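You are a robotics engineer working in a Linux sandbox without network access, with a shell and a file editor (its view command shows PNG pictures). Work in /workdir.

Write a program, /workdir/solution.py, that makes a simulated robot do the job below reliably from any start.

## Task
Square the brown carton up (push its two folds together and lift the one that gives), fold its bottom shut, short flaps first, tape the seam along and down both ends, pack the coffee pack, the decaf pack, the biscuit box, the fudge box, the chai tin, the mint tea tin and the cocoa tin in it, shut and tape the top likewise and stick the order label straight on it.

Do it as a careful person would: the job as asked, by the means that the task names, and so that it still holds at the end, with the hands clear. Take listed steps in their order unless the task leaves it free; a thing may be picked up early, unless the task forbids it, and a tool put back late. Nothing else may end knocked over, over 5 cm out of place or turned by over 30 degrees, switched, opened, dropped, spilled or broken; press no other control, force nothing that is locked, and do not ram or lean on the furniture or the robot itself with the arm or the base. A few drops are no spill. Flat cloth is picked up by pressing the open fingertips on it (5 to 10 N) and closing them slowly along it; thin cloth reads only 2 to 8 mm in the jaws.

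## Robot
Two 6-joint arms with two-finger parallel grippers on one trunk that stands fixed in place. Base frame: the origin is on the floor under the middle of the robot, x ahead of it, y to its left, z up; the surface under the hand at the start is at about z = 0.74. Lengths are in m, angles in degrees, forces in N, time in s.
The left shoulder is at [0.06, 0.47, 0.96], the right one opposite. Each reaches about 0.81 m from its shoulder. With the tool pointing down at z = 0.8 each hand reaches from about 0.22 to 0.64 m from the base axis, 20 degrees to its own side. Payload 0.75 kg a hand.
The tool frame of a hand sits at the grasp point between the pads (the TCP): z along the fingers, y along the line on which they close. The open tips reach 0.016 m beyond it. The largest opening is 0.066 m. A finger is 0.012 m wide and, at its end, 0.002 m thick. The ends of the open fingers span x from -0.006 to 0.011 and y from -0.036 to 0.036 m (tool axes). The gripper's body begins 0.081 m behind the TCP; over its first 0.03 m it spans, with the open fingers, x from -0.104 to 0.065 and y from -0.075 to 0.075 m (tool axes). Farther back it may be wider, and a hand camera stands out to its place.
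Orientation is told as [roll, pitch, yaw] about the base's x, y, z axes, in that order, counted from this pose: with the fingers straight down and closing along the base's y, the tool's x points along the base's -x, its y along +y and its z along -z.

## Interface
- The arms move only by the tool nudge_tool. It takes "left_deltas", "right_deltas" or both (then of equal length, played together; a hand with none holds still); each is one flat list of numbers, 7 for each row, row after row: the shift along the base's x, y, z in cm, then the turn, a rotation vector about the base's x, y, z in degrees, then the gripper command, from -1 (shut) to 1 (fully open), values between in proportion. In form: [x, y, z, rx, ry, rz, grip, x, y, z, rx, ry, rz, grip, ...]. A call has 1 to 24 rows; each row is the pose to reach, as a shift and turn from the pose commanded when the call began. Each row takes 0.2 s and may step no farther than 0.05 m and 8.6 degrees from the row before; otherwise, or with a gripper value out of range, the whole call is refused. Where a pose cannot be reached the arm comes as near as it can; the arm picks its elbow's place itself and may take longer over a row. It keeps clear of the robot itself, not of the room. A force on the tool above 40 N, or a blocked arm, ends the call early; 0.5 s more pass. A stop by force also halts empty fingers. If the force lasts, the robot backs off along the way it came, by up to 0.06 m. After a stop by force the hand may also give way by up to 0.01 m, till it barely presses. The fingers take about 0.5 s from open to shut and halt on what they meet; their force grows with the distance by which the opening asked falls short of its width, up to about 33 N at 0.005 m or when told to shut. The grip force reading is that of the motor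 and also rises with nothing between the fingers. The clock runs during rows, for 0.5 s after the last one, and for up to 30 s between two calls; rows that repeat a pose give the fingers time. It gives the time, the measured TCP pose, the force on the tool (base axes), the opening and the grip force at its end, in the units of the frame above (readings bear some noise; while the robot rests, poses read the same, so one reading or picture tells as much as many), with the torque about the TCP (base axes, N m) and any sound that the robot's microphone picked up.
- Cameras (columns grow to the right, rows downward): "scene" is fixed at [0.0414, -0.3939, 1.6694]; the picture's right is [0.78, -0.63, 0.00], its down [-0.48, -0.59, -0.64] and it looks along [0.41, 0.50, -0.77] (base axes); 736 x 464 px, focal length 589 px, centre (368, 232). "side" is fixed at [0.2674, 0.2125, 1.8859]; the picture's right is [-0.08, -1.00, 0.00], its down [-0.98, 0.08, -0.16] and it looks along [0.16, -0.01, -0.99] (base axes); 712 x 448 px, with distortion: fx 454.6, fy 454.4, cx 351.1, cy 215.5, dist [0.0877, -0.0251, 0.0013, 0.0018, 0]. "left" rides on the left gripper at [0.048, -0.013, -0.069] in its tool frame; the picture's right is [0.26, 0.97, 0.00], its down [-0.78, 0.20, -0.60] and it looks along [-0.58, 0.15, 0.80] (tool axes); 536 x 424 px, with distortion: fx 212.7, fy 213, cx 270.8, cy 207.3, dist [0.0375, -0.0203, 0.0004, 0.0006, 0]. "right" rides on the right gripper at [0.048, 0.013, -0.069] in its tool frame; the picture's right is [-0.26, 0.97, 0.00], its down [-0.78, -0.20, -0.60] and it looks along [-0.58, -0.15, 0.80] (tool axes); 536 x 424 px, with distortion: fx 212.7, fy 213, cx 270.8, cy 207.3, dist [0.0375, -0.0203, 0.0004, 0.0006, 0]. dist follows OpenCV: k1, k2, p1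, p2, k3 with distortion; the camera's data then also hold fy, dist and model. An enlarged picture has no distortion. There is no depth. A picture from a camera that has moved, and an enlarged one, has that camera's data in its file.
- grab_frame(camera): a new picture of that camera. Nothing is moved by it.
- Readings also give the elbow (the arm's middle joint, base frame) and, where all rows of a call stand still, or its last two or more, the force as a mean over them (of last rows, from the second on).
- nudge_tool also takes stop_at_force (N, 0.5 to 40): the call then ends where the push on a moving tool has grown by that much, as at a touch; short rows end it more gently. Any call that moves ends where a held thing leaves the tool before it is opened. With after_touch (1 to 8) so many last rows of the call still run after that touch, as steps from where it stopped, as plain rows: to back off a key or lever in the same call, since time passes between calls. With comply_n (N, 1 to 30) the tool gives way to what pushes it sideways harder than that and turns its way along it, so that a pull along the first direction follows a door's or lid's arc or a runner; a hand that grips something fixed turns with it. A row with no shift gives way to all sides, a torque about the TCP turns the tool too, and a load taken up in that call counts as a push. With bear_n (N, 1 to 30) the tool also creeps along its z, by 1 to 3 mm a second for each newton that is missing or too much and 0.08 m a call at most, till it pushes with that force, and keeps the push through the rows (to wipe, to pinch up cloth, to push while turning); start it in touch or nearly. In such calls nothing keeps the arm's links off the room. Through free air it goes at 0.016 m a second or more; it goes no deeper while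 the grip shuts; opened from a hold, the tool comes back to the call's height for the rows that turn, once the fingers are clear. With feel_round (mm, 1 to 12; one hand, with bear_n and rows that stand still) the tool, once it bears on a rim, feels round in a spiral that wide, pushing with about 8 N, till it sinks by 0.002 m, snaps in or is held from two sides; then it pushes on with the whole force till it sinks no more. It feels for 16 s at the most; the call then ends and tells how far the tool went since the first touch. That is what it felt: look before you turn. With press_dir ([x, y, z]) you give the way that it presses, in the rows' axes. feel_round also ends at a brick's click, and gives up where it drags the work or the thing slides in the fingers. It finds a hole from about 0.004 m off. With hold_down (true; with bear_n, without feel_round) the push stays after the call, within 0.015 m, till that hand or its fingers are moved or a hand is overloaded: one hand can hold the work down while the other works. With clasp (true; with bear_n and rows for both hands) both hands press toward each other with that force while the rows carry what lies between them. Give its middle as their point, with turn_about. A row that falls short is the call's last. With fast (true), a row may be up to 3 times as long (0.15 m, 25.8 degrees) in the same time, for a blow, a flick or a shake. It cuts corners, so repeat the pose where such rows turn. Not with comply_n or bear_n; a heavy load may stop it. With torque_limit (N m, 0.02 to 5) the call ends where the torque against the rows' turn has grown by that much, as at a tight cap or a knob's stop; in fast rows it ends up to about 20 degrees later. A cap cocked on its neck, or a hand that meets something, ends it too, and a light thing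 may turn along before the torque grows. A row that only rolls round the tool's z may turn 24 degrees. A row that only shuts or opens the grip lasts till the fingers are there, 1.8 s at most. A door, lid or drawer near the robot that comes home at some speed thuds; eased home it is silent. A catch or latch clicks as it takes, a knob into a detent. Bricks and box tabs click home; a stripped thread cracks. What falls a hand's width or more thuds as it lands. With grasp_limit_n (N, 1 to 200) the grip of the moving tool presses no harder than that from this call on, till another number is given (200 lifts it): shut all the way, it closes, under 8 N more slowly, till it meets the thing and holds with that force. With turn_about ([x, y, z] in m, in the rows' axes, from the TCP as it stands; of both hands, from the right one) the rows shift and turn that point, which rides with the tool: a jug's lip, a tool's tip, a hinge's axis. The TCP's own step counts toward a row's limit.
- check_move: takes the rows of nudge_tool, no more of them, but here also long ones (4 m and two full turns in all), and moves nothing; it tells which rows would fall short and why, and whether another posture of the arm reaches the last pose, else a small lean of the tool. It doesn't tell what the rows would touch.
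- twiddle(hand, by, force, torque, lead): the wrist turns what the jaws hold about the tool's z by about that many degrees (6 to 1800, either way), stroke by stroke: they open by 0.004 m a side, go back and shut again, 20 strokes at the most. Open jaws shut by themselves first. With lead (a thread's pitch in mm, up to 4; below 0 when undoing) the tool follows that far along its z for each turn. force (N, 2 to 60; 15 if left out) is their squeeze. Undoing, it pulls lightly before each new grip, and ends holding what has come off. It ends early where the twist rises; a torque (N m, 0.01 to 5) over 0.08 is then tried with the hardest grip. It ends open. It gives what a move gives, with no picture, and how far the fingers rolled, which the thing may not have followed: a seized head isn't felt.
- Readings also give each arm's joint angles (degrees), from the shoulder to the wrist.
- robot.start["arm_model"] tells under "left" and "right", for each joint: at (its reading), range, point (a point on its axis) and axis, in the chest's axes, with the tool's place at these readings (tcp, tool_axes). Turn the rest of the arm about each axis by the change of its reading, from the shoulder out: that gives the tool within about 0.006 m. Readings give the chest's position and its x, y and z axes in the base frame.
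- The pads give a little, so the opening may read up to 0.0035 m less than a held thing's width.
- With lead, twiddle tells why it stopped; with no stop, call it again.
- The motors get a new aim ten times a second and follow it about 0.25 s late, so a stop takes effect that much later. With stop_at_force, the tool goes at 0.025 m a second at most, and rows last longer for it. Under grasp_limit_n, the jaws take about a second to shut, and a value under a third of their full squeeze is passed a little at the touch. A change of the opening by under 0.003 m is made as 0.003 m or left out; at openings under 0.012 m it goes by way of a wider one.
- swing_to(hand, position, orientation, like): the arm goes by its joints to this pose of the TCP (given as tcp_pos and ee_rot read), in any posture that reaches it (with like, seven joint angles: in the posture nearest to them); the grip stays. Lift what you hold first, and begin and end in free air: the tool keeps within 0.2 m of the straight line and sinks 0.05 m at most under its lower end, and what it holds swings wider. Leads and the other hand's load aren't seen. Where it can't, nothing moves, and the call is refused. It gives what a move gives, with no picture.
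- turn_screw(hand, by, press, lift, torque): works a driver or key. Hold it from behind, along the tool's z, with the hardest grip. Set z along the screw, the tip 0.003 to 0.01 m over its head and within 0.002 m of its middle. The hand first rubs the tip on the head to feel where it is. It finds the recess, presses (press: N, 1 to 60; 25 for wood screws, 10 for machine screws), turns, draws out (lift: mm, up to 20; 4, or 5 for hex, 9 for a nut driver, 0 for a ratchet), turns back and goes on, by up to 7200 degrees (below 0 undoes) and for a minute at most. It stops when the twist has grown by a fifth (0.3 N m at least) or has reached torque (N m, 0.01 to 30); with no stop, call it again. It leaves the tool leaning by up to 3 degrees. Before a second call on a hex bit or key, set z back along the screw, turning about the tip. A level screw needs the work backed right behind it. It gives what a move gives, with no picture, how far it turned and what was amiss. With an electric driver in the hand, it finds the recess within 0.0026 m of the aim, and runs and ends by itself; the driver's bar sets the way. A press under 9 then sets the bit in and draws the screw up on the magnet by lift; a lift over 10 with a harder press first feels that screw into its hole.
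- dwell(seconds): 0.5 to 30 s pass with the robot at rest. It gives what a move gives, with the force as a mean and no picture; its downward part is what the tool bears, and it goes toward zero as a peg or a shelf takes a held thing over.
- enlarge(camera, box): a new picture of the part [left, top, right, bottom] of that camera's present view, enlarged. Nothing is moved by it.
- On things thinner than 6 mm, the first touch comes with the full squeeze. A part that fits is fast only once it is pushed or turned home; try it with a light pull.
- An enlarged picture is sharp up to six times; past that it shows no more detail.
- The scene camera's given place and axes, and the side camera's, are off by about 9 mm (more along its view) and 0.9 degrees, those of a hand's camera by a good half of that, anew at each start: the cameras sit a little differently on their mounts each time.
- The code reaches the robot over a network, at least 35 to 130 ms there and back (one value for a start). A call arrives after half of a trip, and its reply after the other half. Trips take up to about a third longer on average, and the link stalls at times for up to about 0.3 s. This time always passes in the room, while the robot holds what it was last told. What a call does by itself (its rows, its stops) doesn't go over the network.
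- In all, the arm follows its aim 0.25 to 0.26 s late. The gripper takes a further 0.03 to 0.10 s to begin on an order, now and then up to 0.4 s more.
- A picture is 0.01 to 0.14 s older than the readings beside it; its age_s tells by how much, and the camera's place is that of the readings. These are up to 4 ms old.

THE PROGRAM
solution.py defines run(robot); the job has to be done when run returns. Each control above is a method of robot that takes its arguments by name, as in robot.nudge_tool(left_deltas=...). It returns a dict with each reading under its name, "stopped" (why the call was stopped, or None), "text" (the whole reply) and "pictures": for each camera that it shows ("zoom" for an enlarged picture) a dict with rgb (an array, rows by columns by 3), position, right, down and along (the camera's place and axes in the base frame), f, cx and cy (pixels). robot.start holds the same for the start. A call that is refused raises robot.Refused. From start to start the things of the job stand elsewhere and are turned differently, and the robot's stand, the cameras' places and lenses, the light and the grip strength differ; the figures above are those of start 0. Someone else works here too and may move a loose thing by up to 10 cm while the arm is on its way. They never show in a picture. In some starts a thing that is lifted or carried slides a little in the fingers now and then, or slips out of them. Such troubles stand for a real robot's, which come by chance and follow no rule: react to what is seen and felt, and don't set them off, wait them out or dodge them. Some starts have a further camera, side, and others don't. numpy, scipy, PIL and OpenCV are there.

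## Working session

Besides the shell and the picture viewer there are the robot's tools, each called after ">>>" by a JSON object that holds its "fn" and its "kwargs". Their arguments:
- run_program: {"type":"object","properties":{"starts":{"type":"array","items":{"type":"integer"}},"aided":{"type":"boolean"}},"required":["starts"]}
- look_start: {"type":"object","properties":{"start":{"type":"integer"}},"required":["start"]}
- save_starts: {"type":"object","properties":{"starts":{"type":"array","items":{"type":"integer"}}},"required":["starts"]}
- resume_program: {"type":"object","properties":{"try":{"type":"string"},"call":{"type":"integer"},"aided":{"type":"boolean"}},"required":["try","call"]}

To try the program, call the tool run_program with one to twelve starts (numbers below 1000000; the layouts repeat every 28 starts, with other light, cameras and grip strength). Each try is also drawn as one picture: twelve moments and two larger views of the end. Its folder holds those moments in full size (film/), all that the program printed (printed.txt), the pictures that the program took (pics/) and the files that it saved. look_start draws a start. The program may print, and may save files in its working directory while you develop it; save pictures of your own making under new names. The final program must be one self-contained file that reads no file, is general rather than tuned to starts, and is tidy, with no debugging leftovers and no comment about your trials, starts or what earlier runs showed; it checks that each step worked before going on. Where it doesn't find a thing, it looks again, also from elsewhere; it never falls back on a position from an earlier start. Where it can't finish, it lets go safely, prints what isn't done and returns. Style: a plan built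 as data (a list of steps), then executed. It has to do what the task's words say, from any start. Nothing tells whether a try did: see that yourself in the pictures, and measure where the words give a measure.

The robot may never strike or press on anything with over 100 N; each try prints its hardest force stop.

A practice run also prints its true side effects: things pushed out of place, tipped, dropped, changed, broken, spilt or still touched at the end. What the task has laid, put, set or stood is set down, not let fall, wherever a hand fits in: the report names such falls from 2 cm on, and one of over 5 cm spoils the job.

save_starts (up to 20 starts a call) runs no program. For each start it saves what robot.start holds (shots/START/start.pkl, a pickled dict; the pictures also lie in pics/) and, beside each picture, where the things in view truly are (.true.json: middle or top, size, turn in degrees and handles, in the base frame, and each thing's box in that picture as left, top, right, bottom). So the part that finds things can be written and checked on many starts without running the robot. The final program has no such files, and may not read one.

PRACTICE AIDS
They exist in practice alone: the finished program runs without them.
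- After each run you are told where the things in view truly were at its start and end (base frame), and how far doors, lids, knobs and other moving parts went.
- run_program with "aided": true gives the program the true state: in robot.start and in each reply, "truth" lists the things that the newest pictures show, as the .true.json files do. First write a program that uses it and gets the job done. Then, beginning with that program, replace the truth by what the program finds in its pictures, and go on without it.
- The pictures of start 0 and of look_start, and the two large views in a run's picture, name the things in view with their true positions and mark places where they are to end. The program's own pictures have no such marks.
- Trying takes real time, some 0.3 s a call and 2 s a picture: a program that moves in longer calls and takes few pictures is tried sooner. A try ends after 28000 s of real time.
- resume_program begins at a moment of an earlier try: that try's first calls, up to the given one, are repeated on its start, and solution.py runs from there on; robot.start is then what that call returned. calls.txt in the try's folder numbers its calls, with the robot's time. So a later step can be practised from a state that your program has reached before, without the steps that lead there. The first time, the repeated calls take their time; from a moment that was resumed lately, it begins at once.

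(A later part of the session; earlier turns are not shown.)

```bash
cd /workdir; cat src/see.py
```

```text
# ---------------------------------------------------------------- pictures

TABLE = 0.74


class View:
    """A picture with the camera that took it."""

    def __init__(self, data, arm=None):
        self.rgb = np.ascontiguousarray(data["rgb"])
        R = np.column_stack([data["right"], data["down"], data["along"]])
        self.pose = self.told = Pose(data["position"], Rotation.from_matrix(R).as_matrix())
        self.K = np.array([[data["f"], 0, data["cx"]], [0, data.get("fy", data["f"]), data["cy"]], [0, 0, 1.0]])
        self.dist = np.array(data.get("dist", np.zeros(5)), float)
        self.size = np.array(self.rgb.shape[1::-1])
        self.clear = np.ones(self.rgb.shape[:2], bool)
        self.arm, self.masks = arm, {}
        if arm:
            self.joints = arm.joints
            self.in_hand = arm.told.inv() @ self.told
            self.tool = arm.chain(arm.joints)[2].inv() @ arm.told
            self.place()

    def place(self):
        """Puts a hand camera where the arm's calibration says it was."""
        arm = self.arm
        self.pose = arm.chain(self.joints + arm.offsets)[2] @ self.tool @ arm.lens @ self.in_hand

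    def grey(self):
        """Samples of the table's colour."""
        grid = np.array([[x, y, TABLE] for x in np.arange(0.3, 0.62, 0.01) for y in np.arange(-0.6, 0.6, 0.01)])
        rgb = self.at(self.rgb, self.project(grid[self.sees(grid)])).astype(float)
        return rgb[(rgb.min(1) > 0.75 * rgb.max(1)) & (rgb.max(1) > 45)]

    def balance(self, grey):
        """Scales the colours so that the table is 1 in each."""
        self.light = cv2.GaussianBlur((self.rgb / grey).astype(np.float32), (0, 0), 0.7)
        self.hsv = cv2.cvtColor(self.light, cv2.COLOR_RGB2HSV)

    def at(self, picture, pixels):
        px = np.clip(pixels.astype(int), 0, self.size - 1)
        return picture[px[:, 1], px[:, 0]]

    def sees(self, points, margin=2):
        c, px = self.pose.inv() @ points, self.project(points)
        ahead = c[:, 2] > 0.55 * np.hypot(c[:, 0], c[:, 1]) + 0.01
        return ahead & np.all((px > margin) & (px < self.size - margin), 1) & self.at(self.clear, px)

    def project(self, points):
        c = self.pose.inv() @ np.atleast_2d(points)
        depth = np.maximum(c[:, 2], 1e-3)
        x, y = c[:, 0] / depth, c[:, 1] / depth
        k1, k2, p1, p2, k3 = self.dist
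        r2 = np.minimum(x * x + y * y, 3.0)
        g = 1 + r2 * (k1 + r2 * (k2 + r2 * k3))
        u = x * g + 2 * p1 * x * y + p2 * (r2 + 2 * x * x)
        v = y * g + 2 * p2 * x * y + p1 * (r2 + 2 * y * y)
        return np.column_stack([u * self.K[0, 0] + self.K[0, 2], v * self.K[1, 1] + self.K[1, 2]])

    def sights(self, pixels):
        """The directions of pixels, in the camera's axes."""
        if not len(pixels):
            return np.zeros((0, 3))
        n = cv2.undistortPoints(np.asarray(pixels, float).reshape(-1, 1, 2), self.K, self.dist).reshape(-1, 2)
        return units(np.column_stack([n, np.ones(len(n))]))

    def on_level(self, pixels, z):
        d = self.sights(pixels) @ self.pose.R.T
        return self.pose.p + d * ((z - self.pose.p[2]) / np.minimum(d[:, 2], -1e-3))[:, None]


def units(v):
    return v / np.linalg.norm(v, axis=-1, keepdims=True)


class Colour:
    """A hue with the saturation and brightness (the table's is 1) that go with it."""

    def __init__(self, hue, spread, saturation, brightness=(0.15, 9.0), tint=None):
        self.hue, self.spread, self.saturation, self.brightness = hue, spread, saturation, brightness
        rgb = cv2.cvtColor(np.float32([[[hue, 1, 1]]]), cv2.COLOR_HSV2RGB)[0, 0]
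        self.tint = np.float32(unit(rgb - rgb.mean()) if tint is None else tint)

    def mask(self, view):
        if self not in view.masks:
            h, s, v = cv2.split(view.hsv)
            view.masks[self] = ((np.abs(wrap(h - self.hue)) <= self.spread) & (s >= self.saturation[0]) & (s <= self.saturation[1])
                                & (v >= self.brightness[0]) & (v <= self.brightness[1]))
        return view.masks[self]


CARD = Colour(32, 11, (0.24, 0.66))
TAPE = Colour(31, 10, (0.62, 1))
RED = Colour(3, 11, (0.5, 1))
BLACK = Colour(0, 180, (0, 0.4), (0, 0.55), tint=-np.ones(3) / 6)
DARK = Colour(0, 180, (0, 0.4), (0, 0.4))
WHITE = Colour(0, 180, (0, 0.25), (1.15, 9), tint=np.ones(3) / 6)

# ---------------------------------------------------------------- shapes


def block(size, at=(0, 0, 0), rounded=0.0):
    """The corners of a block that stands on the point given."""
    signs = np.array([[a, b, c] for a in (-1, 1) for b in (-1, 1) for c in (-1, 1)])
    cuts = 0.586 * rounded * (1 - np.eye(3)) if rounded else np.zeros((1, 3))
    return np.vstack([signs * (np.array(size) / 2 - cut) for cut in cuts]) + at + Z * size[2] / 2


def drum(radius, height, at):
    return np.array([heading(a) * radius + Z * z for a in range(0, 360, 15) for z in (0, height)]) + at


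def edges_of(points):
    """The edges of a convex body: for each, its two ends and the normals of its two faces."""
    hull = ConvexHull(points)
    normal = hull.equations[:, :3]
    return np.array([[*points[np.delete(corners, k)], normal[i], normal[j]]
                     for i, corners in enumerate(hull.simplices) for k, j in enumerate(hull.neighbors[i])
                     if i < j and normal[i] @ normal[j] < 0.999])


def border(a, b, face, outward):
    """The free edge of a thin sheet."""
    return [a, b, face, unit(0.05 * outward - face)]


class Thing:
    """A rigid thing of coloured parts, [(colour, edges), ...].

    It is searched for by blocks, [(colour, size, foot), ...], and kept clear of by its bulk, (size, foot).
    """

    def __init__(self, name, parts, blocks, period=180, bulk=None):
        self.name, self.parts, self.blocks, self.period = name, parts, blocks, period
        self.size, self.foot = map(np.array, bulk or blocks[0][1:])
        self.state = self.pose = None
        self.pieces, self.on_table = [self], True

    def arrange(self, state):
        """Stands it on the table at (x, y, yaw)."""
        self.state = np.array(state, float)
        self.pose = Pose(vec(*state[:2], TABLE), rot(Z, state[2]))

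    def bulk(self):
        return [(self.pose @ Pose(self.foot + Z * self.size[2] / 2), self.size)] if self.pose and self.on_table else []

    def gap(self, point):
        """How far from a point its bulk lies, seen from above."""
        return norm(np.maximum(np.abs(self.pose.inv() @ vec(*point[:2], TABLE) - self.foot) - self.size / 2, 0)[:2])

    def shadow(self, view):
        return np.zeros(view.clear.shape, bool)


def packet(name, size, colour, rounded=0.0):
    return Thing(name, [(colour, edges_of(block(size, rounded=rounded)))], [(colour, size, (0, 0, 0))])


def tin(name, colour):
    shape = np.vstack([block((0.0454, 0.0454, 0.001)), block((0.0474, 0.0474, 0.0001), (0, 0, 0.0357))])
    return Thing(name, [(colour, edges_of(shape))], [(colour, (0.048, 0.048, 0.036), (0, 0, 0))], 90)


def goods():
    return [packet("coffee pack", (0.095, 0.048, 0.034), BLACK, 0.006),
            packet("decaf pack", (0.095, 0.048, 0.034), Colour(223, 14, (0.42, 1)), 0.0065),
            packet("biscuit box", (0.1, 0.045, 0.03), Colour(43, 7, (0.62, 1))),
            packet("fudge box", (0.075, 0.045, 0.028), Colour(338, 12, (0.28, 0.8))),
            tin("chai tin", Colour(3, 11, (0.36, 1))),
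            tin("mint tea tin", Colour(115, 30, (0.22, 1))),
            tin("cocoa tin", Colour(22, 7, (0.55, 1)))]


def flat_carton():
    """The flat carton about its middle: the flaps' edges lie along y, the folds along x."""
    edges = [border(vec(0.137 * s, -0.202, 0.0138), vec(0.137 * s, 0.032, 0.0138), Z, s * X) for s in (-1, 1)]
    for y, low, high in ((-0.204, 0.006, 0.0138), (0.203, 0.0005, 0.008)):
        edges += [[vec(-0.045, y, z), vec(0.045, y, z), face, Y * np.sign(y)] for z, face in ((low, -Z), (high, Z))]
        edges += [[vec(0.055 * s, y - 0.001 * np.sign(y), z), vec(0.128 * s, y - 0.001 * np.sign(y), z), face, Y * np.sign(y)]
                  for s in (-1, 1) for z, face in ((low, -Z), (high, Z))]
    return Thing("flat carton", [(CARD, np.array(edges))], [(CARD, (0.272, 0.407, 0.004), (0, 0, 0.006))])


def tape_gun():
    """The gun lying on its side, about the middle of its outline: x runs from the handle to the roller."""
    handle, roll = (RED, (0.1305, 0.022, 0.03), (-0.08825, -0.017, 0.014)), (0.036, 0.0085, 0.005)
    return Thing("tape gun", [(RED, edges_of(block(*handle[1:], 0.006))), (TAPE, edges_of(drum(0.054, 0.048, roll)))],
                 [handle, (RED, (0.06, 0.06, 0.002), (*roll[:2], 0.052))], 360, ((0.307, 0.125, 0.058), (0, 0, 0)))


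def order_label():
    """The label on its feeder: x runs from its free end inward."""
    size, foot = (0.114, 0.076, 0.0002), (0, 0, 0.075)
    return Thing("order label", [(WHITE, edges_of(block(size, foot)))], [(WHITE, size, foot)], 180, ((0.15, 0.11, 0.075), (0.018, 0, 0)))


LENGTH, WIDTH, FLAP, BOARD = 0.24, 0.17, 0.086, 0.0035
SPANS, HINGES = vec(WIDTH, LENGTH, WIDTH, LENGTH), vec(0.047, 0.051, 0.047, 0.051)  # of the walls toward +x, +y, -x and -y
PANELS = np.column_stack([np.r_[SPANS + 2 * BOARD, SPANS - 0.006, SPANS - 0.006], np.full(12, BOARD), np.r_[2 * HINGES, np.full(8, FLAP)]])
SHEAR, LOWER, UPPER, SHORT, LONG = 3, [4, 5, 6, 7], [8, 9, 10, 11], [8, 10], [9, 11]  # places in the carton's state


class Carton:
    """Four walls and eight flaps; its x runs along the long walls, its z along the tube.

    Its state holds x, y, yaw, the angle between the walls and how far each flap is folded in. Lying, it is
    placed by the wall that it lies on, else by its middle. A flap has the same number as a piece and in the state.
    """

    name = "carton"

    def __init__(self):
        self.pieces = [Thing("panel", [(CARD, edges_of(block(size)))], [(CARD, size, (0, 0, 0))]) for size in PANELS]
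        self.state = self.pose = None
        self.lying = self.on_table = True

    def arrange(self, state):
        self.state = np.array(state, float)
        facing, across = heading(90 - state[SHEAR]), heading(180 - state[SHEAR])
        outward = np.tile([facing, Y, -facing, -Y], (3, 1))
        middles = np.tile([X * LENGTH, across * WIDTH, -X * LENGTH, -across * WIDTH], (3, 1)) / 2 + outward * BOARD / 2
        folds = np.radians(np.r_[np.zeros(4), state[4:]])[:, None]
        up = np.repeat([Z, -Z, Z], 4, 0) * np.cos(folds) - outward * np.sin(folds)
        along = np.cross(Z, outward)
        R = rot(Z, state[2]) @ (np.column_stack([Y, Z, X]) if self.lying else np.eye(3))
        axes = R @ np.stack([along, np.cross(up, along), up], 2)
        feet = (middles + np.r_[-HINGES, -HINGES, HINGES][:, None] * Z) @ R.T
        corners = feet[:, None] + (np.array([[-0.5, 0, 0], [0.5, 0, 0], [0.5, 0, 1], [-0.5, 0, 1]]) * PANELS[:, None]) @ axes.transpose(0, 2, 1)
        lowest = (corners[..., 2].min(1) - np.abs(axes[:, 2, 1]) * BOARD / 2).min()
        self.pose = Pose(vec(*(state[:2] - self.lying * (R @ middles[3])[:2]), TABLE - lowest), R)
        self.corners = corners + self.pose.p
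        for piece, foot, own in zip(self.pieces, feet, axes):
            piece.pose = Pose(self.pose.p + foot, own)

    def expect(self, places, values):
        state = self.state.copy()
        state[places] = values
        self.arrange(state)

    @property
    def top(self):
        """The frame in the middle between the upper long flaps' hinges."""
        return self.pose @ Pose(Z * HINGES[1])

    def bulk(self):
        return [block for piece in self.pieces for block in piece.bulk()] if self.on_table else []

    def shadow(self, view, shrink=1):
        """Where a picture, made so many times smaller, should show it."""
        mask = np.zeros(view.size[::-1] // shrink, np.uint8)
        for corners in view.project(self.corners.reshape(-1, 3)).reshape(-1, 4, 2):
            cv2.fillConvexPoly(mask, np.int32(16 * np.clip(corners / shrink - 0.5, -1500, 1500)), 1, shift=4)
        return mask > 0


# ---------------------------------------------------------------- fitting


def solve(misses, x, sigma, soft, rounds=4, likely=None):
    """Makes the misses small, paying little heed to those well over `soft`; x keeps within about sigma of what is likely."""
    likely, x = x if likely is None else likely, np.array(x, float)
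    for _ in range(rounds):
        r = misses(x)
        J = np.column_stack([(misses(x + 1e-3 * step) - r) / 1e-3 for step in np.diag(sigma)])
        weight = 0.25 / (soft ** 2 + r ** 2)
        step = np.linalg.solve(J.T @ (J * weight[:, None]) + np.eye(len(x)), -J.T @ (weight * r) - (x - likely) / sigma)
        x += step * sigma
        if np.abs(step).max() < 0.003:
            break
    return x, misses(x)


def trace(view, thing, reach, covered=None):
    """Finds a thing's outline within so many pixels of where it should be, but where other pieces cover the background.

    Gives rows of (sight, edge's start, edge's end), and for how many it looked.
    """
    found, sought = [np.zeros((0, 3, 3))], 0
    eye = thing.pose.inv() @ view.pose.p
    for colour, edges in thing.parts:
        a, b, one, other = edges.transpose(1, 0, 2)
        rim = np.sum(one * (eye - a), 1) * np.sum(other * (eye - a), 1) < 0
        a, b, out = a[rim], b[rim], (one + other)[rim]
        across = units(np.cross(a - eye, b - eye))
        flip = (np.sum(across * out, 1) < 0)[:, None]
        a, b, across = np.where(flip, b, a), np.where(flip, a, b), np.where(flip, -across, across)
        length = view.K[0, 0] * np.linalg.norm(units(a - eye) - units(b - eye), axis=1)
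        count = np.where(length < 3, 0, np.ceil(np.sqrt(length / 2))).astype(int)
        if not count.sum():
            continue
        which = np.repeat(np.arange(len(a)), count)
        points = a[which] + (b - a)[which] * np.concatenate([(np.arange(n) + 1) / (n + 1) for n in count])[:, None]
        px = view.project(thing.pose @ points)
        normal = units(view.project(thing.pose @ (points + 1e-4 * across[which])) - px + 1e-9)
        open_to_view = view.sees(thing.pose @ points, 5) & view.at(view.clear, px + 3 * normal)
        if covered is not None:
            open_to_view &= ~(view.at(covered, px + 2.5 * normal) | view.at(covered, px + 6 * normal))
        steps = np.arange(-reach - 3, reach + 3.1, 0.5)
        line = np.float32(px[:, None] + steps[:, None] * normal[:, None] - 0.5)
        tint = cv2.remap(view.light, line[..., 0], line[..., 1], cv2.INTER_LINEAR) @ colour.tint
        fall = np.minimum(tint[:, 3:-9], tint[:, 1:-11] + 0.05) - np.maximum(tint[:, 9:-3], tint[:, 12:])
        best, rows = 6 + np.argmax(fall * (1 - 0.2 * np.abs(steps[6:-6]) / reach), 1), np.arange(len(px))
        near = tint[rows[:, None], best[:, None] + np.arange(-4, 5)]
        slope = np.maximum(-np.diff(near, axis=1), 0) ** 2 + 1e-12
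        px = px + normal * (steps[best] + slope @ np.arange(-1.75, 1.8, 0.5) / slope.sum(1))[:, None]
        own = colour.mask(view)
        open_to_view &= view.at(view.clear, px + 3 * normal)
        if colour is not BLACK:
            open_to_view &= ~view.at(DARK.mask(view), px + 3 * normal)
        ok = open_to_view & (fall[rows, best - 6] > 0.045) & (view.at(own, px - 1.5 * normal) | view.at(own, px - 2.5 * normal))
        found.append(np.stack([view.sights(px[ok]), a[which][ok], b[which][ok]], 1))
        sought += open_to_view.sum()
    return np.concatenate(found), sought


def off_edge(view, thing, traced):
    """By how many pixels traced points lie outside the thing's edges."""
    eye = thing.pose.inv() @ view.pose
    across = units(np.cross(traced[:, 1] - eye.p, traced[:, 2] - eye.p))
    return view.K[0, 0] * np.sum(across * (traced[:, 0] @ eye.R.T), 1)


def paint(views, colour, heights, cells):
    """For places on the table: 1 where the views agree on a body of this colour between two heights, -1 where on none."""
    votes, weights = 0.0, 0.1
    for view in views:
        mask = cv2.morphologyEx(colour.mask(view).astype(np.uint8), cv2.MORPH_CLOSE, np.ones((5, 5))) > 0
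        levels = [np.column_stack([cells, np.full(len(cells), TABLE + z)]) for z in heights]
        seen = np.array([view.sees(points) for points in levels])
        filled = np.all(~seen | [view.at(mask, view.project(points)) for points in levels], 0)
        steep = np.maximum(units(view.pose.p - levels[0])[:, 2], 0) ** 2
        weight = steep * np.where(filled, seen.mean(0), 1.0)
        votes, weights = votes + weight * (2.0 * filled - 1), weights + weight
    return votes / weights


def search(views, thing, area, avoid=(), cell=0.004):
    """The likeliest place (x, y, yaw) of a thing within an area (two corners), and how well it fits, from 0 to 1."""
    reach = max(norm(np.abs(foot[:2]) + np.array(size[:2]) / 2) for _, size, foot in thing.blocks) + 0.015
    half = math.ceil(reach / cell)
    xs, ys = (np.arange(low - half * cell, high + half * cell, cell) for low, high in zip(*area))
    cells = np.stack(np.meshgrid(xs, ys, indexing="ij"), -1)
    maps = [np.float32(paint(views, colour, (foot[2] + 0.25 * size[2], foot[2] + size[2]), cells.reshape(-1, 2))).reshape(cells.shape[:2])
            for colour, size, foot in thing.blocks]
    free = np.ones(cells.shape[:2], bool)
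    for at, radius in avoid:
        free &= np.linalg.norm(cells - at[:2], axis=-1) > radius
    local = np.stack(np.meshgrid(*[np.arange(-half, half + 1) * cell] * 2, indexing="ij"), -1)
    best = (None, -1.0)
    for yaw in np.arange(-thing.period / 2, thing.period / 2, min(15.0, 0.6 / reach)):
        fit = 0.0
        for (_, size, foot), painted in zip(thing.blocks, maps):
            beyond = (np.abs(local @ rot(Z, yaw)[:2, :2] - foot[:2]) - np.array(size[:2]) / 2).max(-1)
            core, ring = (beyond < 0) & (beyond > -0.03), (beyond > 0.002) & (beyond < 0.012)
            fit = fit + cv2.filter2D(painted, -1, np.float32(core / core.sum() - ring / ring.sum()), borderType=cv2.BORDER_CONSTANT)
        fit = np.where(free, fit / 2 / len(maps), -1)[half:-half, half:-half]
        i, j = np.unravel_index(np.argmax(fit), fit.shape)
        if fit[i, j] > best[1]:
            best = (vec(*cells[i + half, j + half], yaw), float(fit[i, j]))
    return best


def refine(views, thing, sigma=(0.05, 0.05, 10)):
    """Fits a thing's state, where sigma lets it vary, to its outline; gives the share of the outline in view that fits."""
    sigma, state = np.array(sigma, float), thing.state.copy()
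    free = sigma > 0
    likely = state[free]
    for reach, soft in ((9, 3.0), (5, 1.2), (3, 0.6)):
        shadows = [thing.shadow(view) for view in views]
        traces = [(view, piece, *trace(view, piece, reach, covered)) for view, covered in zip(views, shadows) for piece in thing.pieces]
        if sum(len(t[2]) for t in traces) < 8:
            return 0.0

        def misses(x):
            state[free] = x
            thing.arrange(state)
            return np.concatenate([off_edge(*t[:3]) for t in traces if len(t[2])])
        left = solve(misses, state[free], sigma[free], soft, likely=likely)[1]
    return float(np.sum(np.abs(left) < 2) / (sum(t[3] for t in traces) + 3))


def climb(score, state, sigma):
    """Steps a state, by ever smaller shares of sigma, to where the score is greatest."""
    best = score(state)
    for size in (1, 0.5, 0.25, 0.12):
        before = -np.inf
        while best > before:
            before = best
            for step in size * np.diag(sigma)[sigma > 0]:
                best, state = max([(best, state)] + [(score(trial), trial) for trial in (state + step, state - step)], key=lambda t: t[0])
    return state


def match(views, carton, sigma):
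    """Lays the carton over the card that the views show, from afar; gives the share of it in view that shows as card."""
    likely, maps = carton.state, []
    for view in views:
        card = CARD.mask(view)
        shown = np.float32(np.where(card, 1, -1) * (view.clear & (card | ~(BLACK.mask(view) | TAPE.mask(view)))))
        area = (4 * norm(view.pose.p - carton.pose.p) / view.K[0, 0]) ** 2
        maps.append(area * cv2.resize(shown, tuple(view.size // 4), interpolation=cv2.INTER_AREA))
    under = lambda: np.concatenate([shown[carton.shadow(view, 4)] for view, shown in zip(views, maps)])

    def score(state):
        carton.arrange(state)
        return under().sum() - 2e-4 * np.sum(np.abs(state - likely) / np.maximum(sigma, 1e-9))
    carton.arrange(climb(score, climb(score, likely, sigma * (np.arange(12) < 3)), sigma))
    return float(np.maximum(under(), 0).sum() / (np.abs(under()).sum() + 1e-4))
```

```bash
cd /workdir; cat src/rig.py src/job.py
```

```text
# ---------------------------------------------------------------- moving

ROW_TIME, MOST_ROWS, ROW_LIMIT = 0.2, 24, vec(0.049, 8.5)
JOINT_SWEEP = vec(1, 1, 1, 0.6, 0.6, 0.55)  # how much each joint moves the hand, by comparison
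EASY_RANGE = np.array([[-90, 110], [-60, 62], [25, 160], [-165, 165], [15, 118], [-168, 168]], float)


class Failed(Exception):
    """A step can't be done."""


class Rig:
    """Moves the two arms along paths of absolute poses."""

    def __init__(self, robot, obstacles):
        self.robot, self.obstacles = robot, obstacles
        self.left, self.right = Arm("left", robot.start), Arm("right", robot.start)
        self.arms = [self.left, self.right]
        self.reply, self.sounds = robot.start, []

    def take(self, reply):
        """Takes in the readings and sounds of a reply; fails if the call was cut short."""
        self.reply = reply
        self.sounds += [sound for line in reply["text"].splitlines() if line.startswith("heard:") for sound in line[6:].replace(",", " ").split()]
        for arm in self.arms:
            arm.read(reply)
        stopped = reply.get("stopped") or ("a pose was out of reach" if "out of reach" in reply["text"] else None)
        if stopped:
            for arm in self.arms:
                arm.aim, arm.sent, arm.sense, arm.load = arm.pose, arm.told, np.zeros(6), np.zeros(3)
            raise Failed(stopped)

    def wait(self, seconds):
        self.take(self.robot.dwell(seconds=seconds))

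    def play(self, rows, touching=(), **options):
        """Plays {arm: [(pose, grip, force), ...]}, all of one length."""
        orders = {}
        for arm, own in rows.items():
            q, orders[arm] = arm.posture(arm.aim if arm in touching else arm.pose, arm.joints), [arm.sent]
            for pose, _, force in own:
                order, q = arm.order(pose, force, q)
                orders[arm].append(order)
        steps = []
        for k in range(len(own)):
            n = math.ceil(max((np.array(o[k].gap(o[k + 1])) / ROW_LIMIT).max() for o in orders.values()) + 1e-9)
            steps += [(k, (i + 1) / n) for i in range(n)]
        size = math.ceil(len(steps) / math.ceil(len(steps) / MOST_ROWS))
        for first in range(0, len(steps), size):
            args = dict(options)
            for arm, own in rows.items():
                numbers = args[arm.name + "_deltas"] = []
                for k, share in steps[first:first + size]:
                    order = orders[arm][k].toward(orders[arm][k + 1], share)
                    numbers += map(float, [*(100 * (order.p - arm.sent.p)), *turn_of(order.R @ arm.sent.R.T), own[k][1]])
                arm.sent, (arm.aim, arm.grip, arm.load) = order, own[k]
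            self.take(self.robot.nudge_tool(**args))
        for arm in rows:
            if arm not in touching:
                arm.learn_sag()

    def follow(self, paths, speed=0.2, spin=40.0, grips=None, loads=None, hold=0, **options):
        """Moves arms in step through {arm: [pose, ...]}, at so many m/s and degrees/s at most.

        `loads` gives the force with which an arm is to push, for all of its poses or for each; the others let up.
        """
        rows = {arm: [] for arm in paths}
        legs = max(len(p) for p in paths.values())
        filled = lambda first, rest: [first] + list(rest) + [rest[-1]] * (legs - len(rest))
        way = {arm: filled(arm.aim, p) for arm, p in paths.items()}
        load = {arm: filled(arm.load, np.atleast_2d((loads or {}).get(arm, np.zeros(3)))) for arm in paths}
        for k in range(legs):
            gaps = np.array([[*way[arm][k].gap(way[arm][k + 1]), norm(load[arm][k + 1] - load[arm][k])] for arm in paths])
            n = max(1, math.ceil((gaps / vec(speed, spin, 15.0)).max() / ROW_TIME - 1e-6))
            for arm in paths:
                grip = (grips or {}).get(arm, arm.grip)
                rows[arm] += [(way[arm][k].toward(way[arm][k + 1], t), grip, (1 - t) * load[arm][k] + t * load[arm][k + 1])
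                              for t in np.arange(1, n + 1) / n]
        for r in rows.values():
            r += [r[-1]] * hold
        self.play(rows, **options)

    def move(self, arm, *poses, grip=None, load=None, **options):
        self.follow({arm: poses}, grips={} if grip is None else {arm: grip}, loads={} if load is None else {arm: load}, **options)

    def push(self, arm, *poses, speed=0.05, **options):
        """A move in touch with something."""
        self.move(arm, *poses, speed=speed, touching=[arm], **options)

    def settle(self, *arms, within=0.0015):
        """Trims free arms onto their aims."""
        for _ in range(3):
            off = [arm for arm in arms if norm(arm.aim.p - arm.pose.p) > within]
            if off:
                self.follow({arm: [arm.aim] for arm in off})

    def grip(self, arm, width, hold=3, **options):
        """Opens or shuts the jaws where they are; gives the opening that they reach."""
        self.push(arm, arm.aim, grip=jaws(width), load=arm.load, hold=hold, **options)
        return arm.opening

    def clearance(self, arm, opening, blocks=None):
        """A function that gives the free room round an arm at some joint angles, or at a pose."""
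        other = self.arms[arm is self.left]
        others, radii = other.balls(other.joints + other.offsets, other.opening)
        blocks = blocks or self.obstacles()
        at, axes, half = (np.array(part) for part in zip(*[(pose.p, pose.R, np.array(size) / 2) for pose, size in blocks]))

        def room(q):
            points, own = arm.balls(arm.postures(q)[0][0] if isinstance(q, Pose) else q, opening)
            beyond = np.abs((points - at[:, None]) @ axes) - half[:, None]
            apart = np.linalg.norm(np.maximum(beyond, 0), axis=2) + np.minimum(beyond.max(2), 0)
            between = np.linalg.norm(points - others[:, None], axis=2) - radii[:, None] - 0.01
            return (np.vstack([apart, between]) - own).min()
        return room

    def route(self, arm, pose, opening, margin=0.025):
        """Joint angles along a free way to a pose, straight in the joint angles but for a detour or two; nothing if there is none."""
        room = self.clearance(arm, opening)
        first, last = arm.posture(arm.aim, arm.joints) + arm.offsets, arm.postures(pose)[0][0]
        ends = [(q, room(q) - 0.002) for q in (first, last)]
        steps = lambda a, b, size: np.linspace(a, b, 1 + math.ceil(np.abs((b - a) * JOINT_SWEEP).max() / size + 1e-6))[1:]
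        needed = lambda q: min(margin, *[spare + 0.0008 * max(0, np.abs((q - end) * JOINT_SWEEP).max() - 3) for end, spare in ends])
        free = lambda a, b: all(room(q) > needed(q) for size in (12, 2.5) for q in steps(a, b, size))
        length = lambda way: np.linalg.norm(np.diff(way, axis=0) * JOINT_SWEEP, axis=1).sum()
        dice = np.random.default_rng(0)
        detour = lambda t, spread: np.clip(first + t * (last - first) + dice.normal(0, spread, 6) * vec(1, 1, 1, 1.3, 1.3, 2), *EASY_RANGE.T)
        ways = [[first, last]] + sorted(([first, detour(dice.random(), dice.uniform(5, 30)), last] for _ in range(300)), key=length)
        ways += sorted(([first, detour(0.1, 20), detour(0.9, 20), last] for _ in range(600)), key=length)
        for way in ways:
            if all(room(q) > margin for q in way[1:-1]) and all(free(a, b) for a, b in zip(way, way[1:])):
                return np.vstack([first] + [steps(a, b, 1) for a, b in zip(way, way[1:])])
        return None

    def travel(self, paths, grip=None, speed=0.22, spin=40.0):
        """Takes arms clear of everything to the first poses of {arm: [pose, ...]}, and straight on through the others."""
        opening = lambda arm: max(arm.opening, 0.033 * (1 + (-1 if grip is None else grip)))
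        ways = {arm: self.route(arm, path[0], opening(arm)) for arm, path in paths.items()}
        blocked = [arm for arm in ways if ways[arm] is None]
        if len(blocked) == len(ways):
            raise Failed("the %s hand has no free way" % blocked[0].name)
        ways = {arm: paced(arm, way, 0.9 * ROW_TIME * vec(speed, spin)) for arm, way in ways.items() if arm not in blocked}
        if blocked or (len(ways) == 2 and meet(ways)):
            for arm in sorted(paths, key=lambda arm: arm in blocked):
                self.travel({arm: paths[arm]}, grip, speed, spin)
        else:
            self.follow({arm: [arm.chain(q)[2] for q in way[:-1]] + list(paths[arm]) for arm, way in ways.items()},
                        speed, spin, {} if grip is None else dict.fromkeys(ways, grip))

    def vantage(self, arm, target, eyes):
        """The handiest pose that has an arm's camera look at a target from one of some places, the first ones by choice."""
        room, options = self.clearance(arm, 0.066), []
        for rank, eye in enumerate(eyes):
            for roll in range(0, 360, 20):
                axes = tool_axes(target - eye, heading(roll)) @ rot(Y, 12)
                pose = Pose(eye - axes @ vec(0.048, -0.013 * arm.side, -0.069), axes)
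                q, slack = arm.postures(pose)[0][0], arm.slack(pose)
                if slack > 3:
                    options.append((25 * rank + norm((q - arm.joints) * JOINT_SWEEP) / 2 - 2 * min(slack, 15), pose))
        for _, pose in sorted(options, key=lambda option: option[0]):
            if room(pose) > 0.03:
                return pose
        return None

    def look(self, arm):
        view = View(self.robot.grab_frame(camera=arm.name)["pictures"][arm.name], arm)
        if arm.grey is not None:
            view.balance(arm.grey)
            view.clear = arm.clear
        return view


def paced(arm, way, most):
    """Thins out the joint angles of a way, so that each step moves and turns the tool by about so much."""
    poses = [arm.chain(q)[2] for q in way]
    sizes = np.maximum([(np.array(a.gap(b)) / most).max() for a, b in zip(poses, poses[1:])], np.abs(np.diff(way, axis=0)).max(1) / 12)
    done = np.r_[0, np.cumsum(sizes)]
    return np.column_stack([np.interp(np.linspace(0, done[-1], math.ceil(done[-1] + 1e-6) + 1)[1:], done, joint) for joint in way.T])


def meet(ways):
    """Whether two arms come near each other when they go their ways in step."""
    for k in range(max(map(len, ways.values()))):
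        (a, ra), (b, rb) = (arm.balls(way[min(k, len(way) - 1)], 0.066) for arm, way in ways.items())
        if (np.linalg.norm(a[:, None] - b, axis=2) - ra[:, None] - rb).min() < 0.03:
            return True
    return False
# ---------------------------------------------------------------- the job: looking

# pairs of places from which the two hands look round: x, y, z and turns about x, y, z from pointing down
SURVEY = [((0.36, 0.39, 0.91, -40, -5, 90), (0.51, -0.01, 0.95, 35, -30, 75)),
          ((0.46, 0.13, 1.11, -50, -30, 90), (0.47, -0.44, 0.92, 35, 5, 90)),
          ((0.40, 0.12, 0.94, 15, -30, 60), (0.30, -0.41, 0.94, 25, -20, 90)),
          ((0.43, 0.22, 0.90, -50, 20, 0), (0.49, -0.41, 0.91, 45, -10, 0)),
          ((0.44, 0.16, 0.90, 0, -10, -90), (0.45, -0.25, 1.00, 45, -25, -90)),
          ((0.30, 0.24, 0.92, -20, -30, -90), (0.33, -0.36, 1.03, 0, -15, 0)),
          ((0.36, 0.32, 0.90, -40, -20, -15), (0.45, -0.03, 0.92, 40, 5, 30)),
          ((0.36, 0.35, 1.03, 0, -10, 0), (0.35, -0.02, 0.99, 5, -25, 30))]
# the table, the beam that carries the arms, and what stands at the table's back
ROOM = [(Pose((0.5, 0, TABLE - 0.1)), (1.2, 2.4, 0.2)), (Pose((0, 0, 0.7)), (0.3, 1.2, 0.28)), (Pose((0.86, 0.1, 0.87)), (0.2, 0.7, 0.26))]
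UNSEEN = (Pose((0.5, 0, TABLE)), (0.6, 1.6, 0.16))  # what may stand on the table before it has been looked over
SPOT = vec(0.39, -0.05)  # where both hands reach all round the carton


class Eyes:
    """Keeps track of where the things are."""

    def __init__(self, robot):
        self.rig = Rig(robot, self.obstacles)
        self.arms = self.left, self.right = self.rig.arms
        self.carton, self.gun, self.label = Carton(), tape_gun(), order_label()
        self.goods = {item.name: item for item in goods()}
        self.things = [self.gun, self.label, *self.goods.values()]

    def obstacles(self, *but):
        if self.carton.pose is None:
            return ROOM + [UNSEEN]
        return ROOM + [block for thing in [self.carton] + self.things if thing not in but for block in thing.bulk()]

    def look_round(self):
        views = []
        for pair in SURVEY:
            poses = [Pose(p[:3], rot(X, p[3]) @ rot(Y, p[4]) @ rot(Z, p[5]) @ DOWN) for p in pair]
            self.rig.travel({arm: [pose, pose] for arm, pose in zip(self.arms, poses)}, grip=1)
            views += [self.rig.look(arm) for arm in self.arms]
        return views

    def survey(self):
        """Looks the table over, finds the things and learns the arms' and cameras' errors from them."""
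        views, flat = self.look_round(), flat_carton()
        for arm in self.arms:
            study_hand(arm, [view for view in views if view.arm is arm])
        calibrate(self.arms, views, self.gun, flat, list(self.goods.values()))
        for arm in self.arms:
            arm.read(self.rig.reply)
            arm.aim = arm.pose
        if flat.pose is None:
            raise Failed("the carton isn't found")
        flat.arrange(vec(*flat.state[:2], wrap(flat.state[2], 180)))
        self.carton.arrange(np.r_[(flat.pose @ (Y * WIDTH / 2))[:2], flat.state[2], 2, np.zeros(8)])
        for thing in self.things:
            if thing.pose is None:
                self.pick_out(thing, views, BENCH)
        for thing in self.things:
            if thing.pose is None:
                self.find(thing)

    def pick_out(self, thing, views, area):
        """Searches an area for a thing; leaves it where it was thought to be unless it is found."""
        known = thing.state, thing.pose
        others = [other for other in self.things if other is not thing and other.pose and other.on_table]
        avoid = [(other.pose @ other.foot, other.size[1] / 2 + 0.012) for other in others]
        place, fit = search(views, thing, area, avoid)
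        if fit > 0.45:
            thing.arrange(place)
            if refine(views, thing) > 0.45:
                return True
        thing.state, thing.pose = known
        return False

    def confirm(self, thing, views):
        """Updates a thing's place from fresh pictures; false if they don't show it thereabouts."""
        known = thing.state
        if thing is self.carton:
            sigma = np.r_[0.02, 0.02, 6, np.zeros(9)]
            stays = match(views, thing, sigma) > 0.8 and np.all(np.abs(thing.state - known) <= sigma * 0.7)
            thing.arrange(known)
            return stays
        if refine(views, thing) > 0.7:
            return True
        thing.arrange(known)
        return self.pick_out(thing, views, around(known, 0.13))

    def find(self, thing):
        """Looks for a thing where it was, from several sides, and then all over the table."""
        if thing is self.carton:
            return self.watch()
        if thing.pose:
            target = thing.pose @ (Z * thing.size[2])
            for arm in sorted(self.arms, key=lambda arm: norm(arm.shoulder - target)):
                for swing in (0, 50, -50):
                    toward = rot(Z, swing) @ unit((arm.shoulder - target) * vec(1, 1, 0))
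                    pose = self.rig.vantage(arm, target, [target + out * toward + up * Z for out, up in ((0.08, 0.25), (0.18, 0.25), (0.2, 0.35))])
                    if pose:
                        self.rig.travel({arm: [pose, pose]}, grip=1)
                        if self.pick_out(thing, [self.rig.look(arm)], around(thing.state, 0.15)):
                            return
        if not self.pick_out(thing, self.look_over(), BENCH):
            raise Failed("the %s isn't found" % thing.name)

    def look_over(self):
        """Pictures of the whole table from high up."""
        views = []
        for arm in self.arms:
            for x, y in ((0.6, 0.05), (0.3, 0.05), (0.33, 0.5), (0.6, 0.45)):
                target = vec(x, y * arm.side, TABLE)
                pose = self.rig.vantage(arm, target, [vec(0.6 * x + 0.12, (0.5 * y + 0.17) * arm.side, z) for z in (1.16, 1.1, 1.2)])
                if pose:
                    self.rig.travel({arm: [pose, pose]}, grip=1)
                    views.append(self.rig.look(arm))
        return views

    def stand_back(self, *arms, forward=0.0):
        """Takes hands to where they are out of the way and see the carton."""
        target, poses = self.carton.pose.p + 0.02 * Z, {}
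        for arm in arms:
            eyes = [vec(target[0] + x + forward, target[1] + y * arm.side, z) for x, y, z in
                    ((-0.04, 0.3, 1.14), (-0.04, 0.3, 1.08), (-0.06, 0.24, 1.16), (-0.1, 0.36, 1.1), (0, 0.36, 1.05))]
            poses[arm] = [self.rig.vantage(arm, target, eyes)] * 2
            if poses[arm][0] is None:
                raise Failed("the %s hand can't see the carton" % arm.name)
        self.rig.travel(poses, grip=1)

    def watch(self, *arms):
        """Looks at the carton and fits its place and its folds; gives the pictures."""
        carton, arms, views = self.carton, arms or self.arms, []
        known = carton.state
        sigma = np.r_[0.04, 0.04, 12, 30 if carton.lying else 3, np.zeros(4), np.full(4, 0 if carton.lying else 20)]
        for forward in (0, 0.14, -0.1):
            self.stand_back(*arms, forward=forward)
            views += [self.rig.look(arm) for arm in arms]
            for turn in (0, 35, -35, 70, -70):
                carton.arrange(known + turn * (np.arange(12) == 2))
                if match(views, carton, sigma) > 0.85 and refine(views, carton, sigma / 4) > 0.6:
                    return views
            carton.arrange(known)
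            views = views[-len(arms):]
        raise Failed("the carton isn't as it should be")

    def approach(self, thing, plan):
        """Brings open hands to where they begin on a thing, and makes sure that it is still there.

        `plan` gives {arm: [pose, ...]} and whatever else it has chosen, which is handed on.
        """
        for _ in range(4):
            paths, choice = plan()
            self.rig.travel(paths, grip=1)
            self.rig.settle(*paths, within=0.003)
            before = thing.pose
            if not self.confirm(thing, [self.rig.look(arm) for arm in paths]):
                self.find(thing)
            elif np.all(np.array(before.gap(thing.pose)) < (0.015, 8)):
                return choice
        raise Failed("the %s doesn't stay put" % thing.name)


def best_of(options, what):
    """The choice with the highest score among (score, choice); a score of None rules it out."""
    options = [option for option in options if option[0] is not None]
    if not options:
        raise Failed("there is no way to " + what)
    return max(options, key=lambda option: option[0])[1]


def ease(arm, poses, room=None, enough=10.0):
    """How much an arm has to spare at the tightest of some poses, up to enough; None if it can't take them all."""
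    spare = enough
    for pose in poses:
        spare = min(spare, arm.slack(pose))
        if spare < 1:
            return None
    if np.abs(np.diff([arm.postures(pose)[0][0] for pose in poses], axis=0)).max(initial=0) > 140:
        return None
    if room:
        spare = min(spare, min(room(pose) for pose in poses) / 0.001 + 1)
    return spare if spare >= 1 else None


def less(score, cost):
    return None if score is None else score - cost
```

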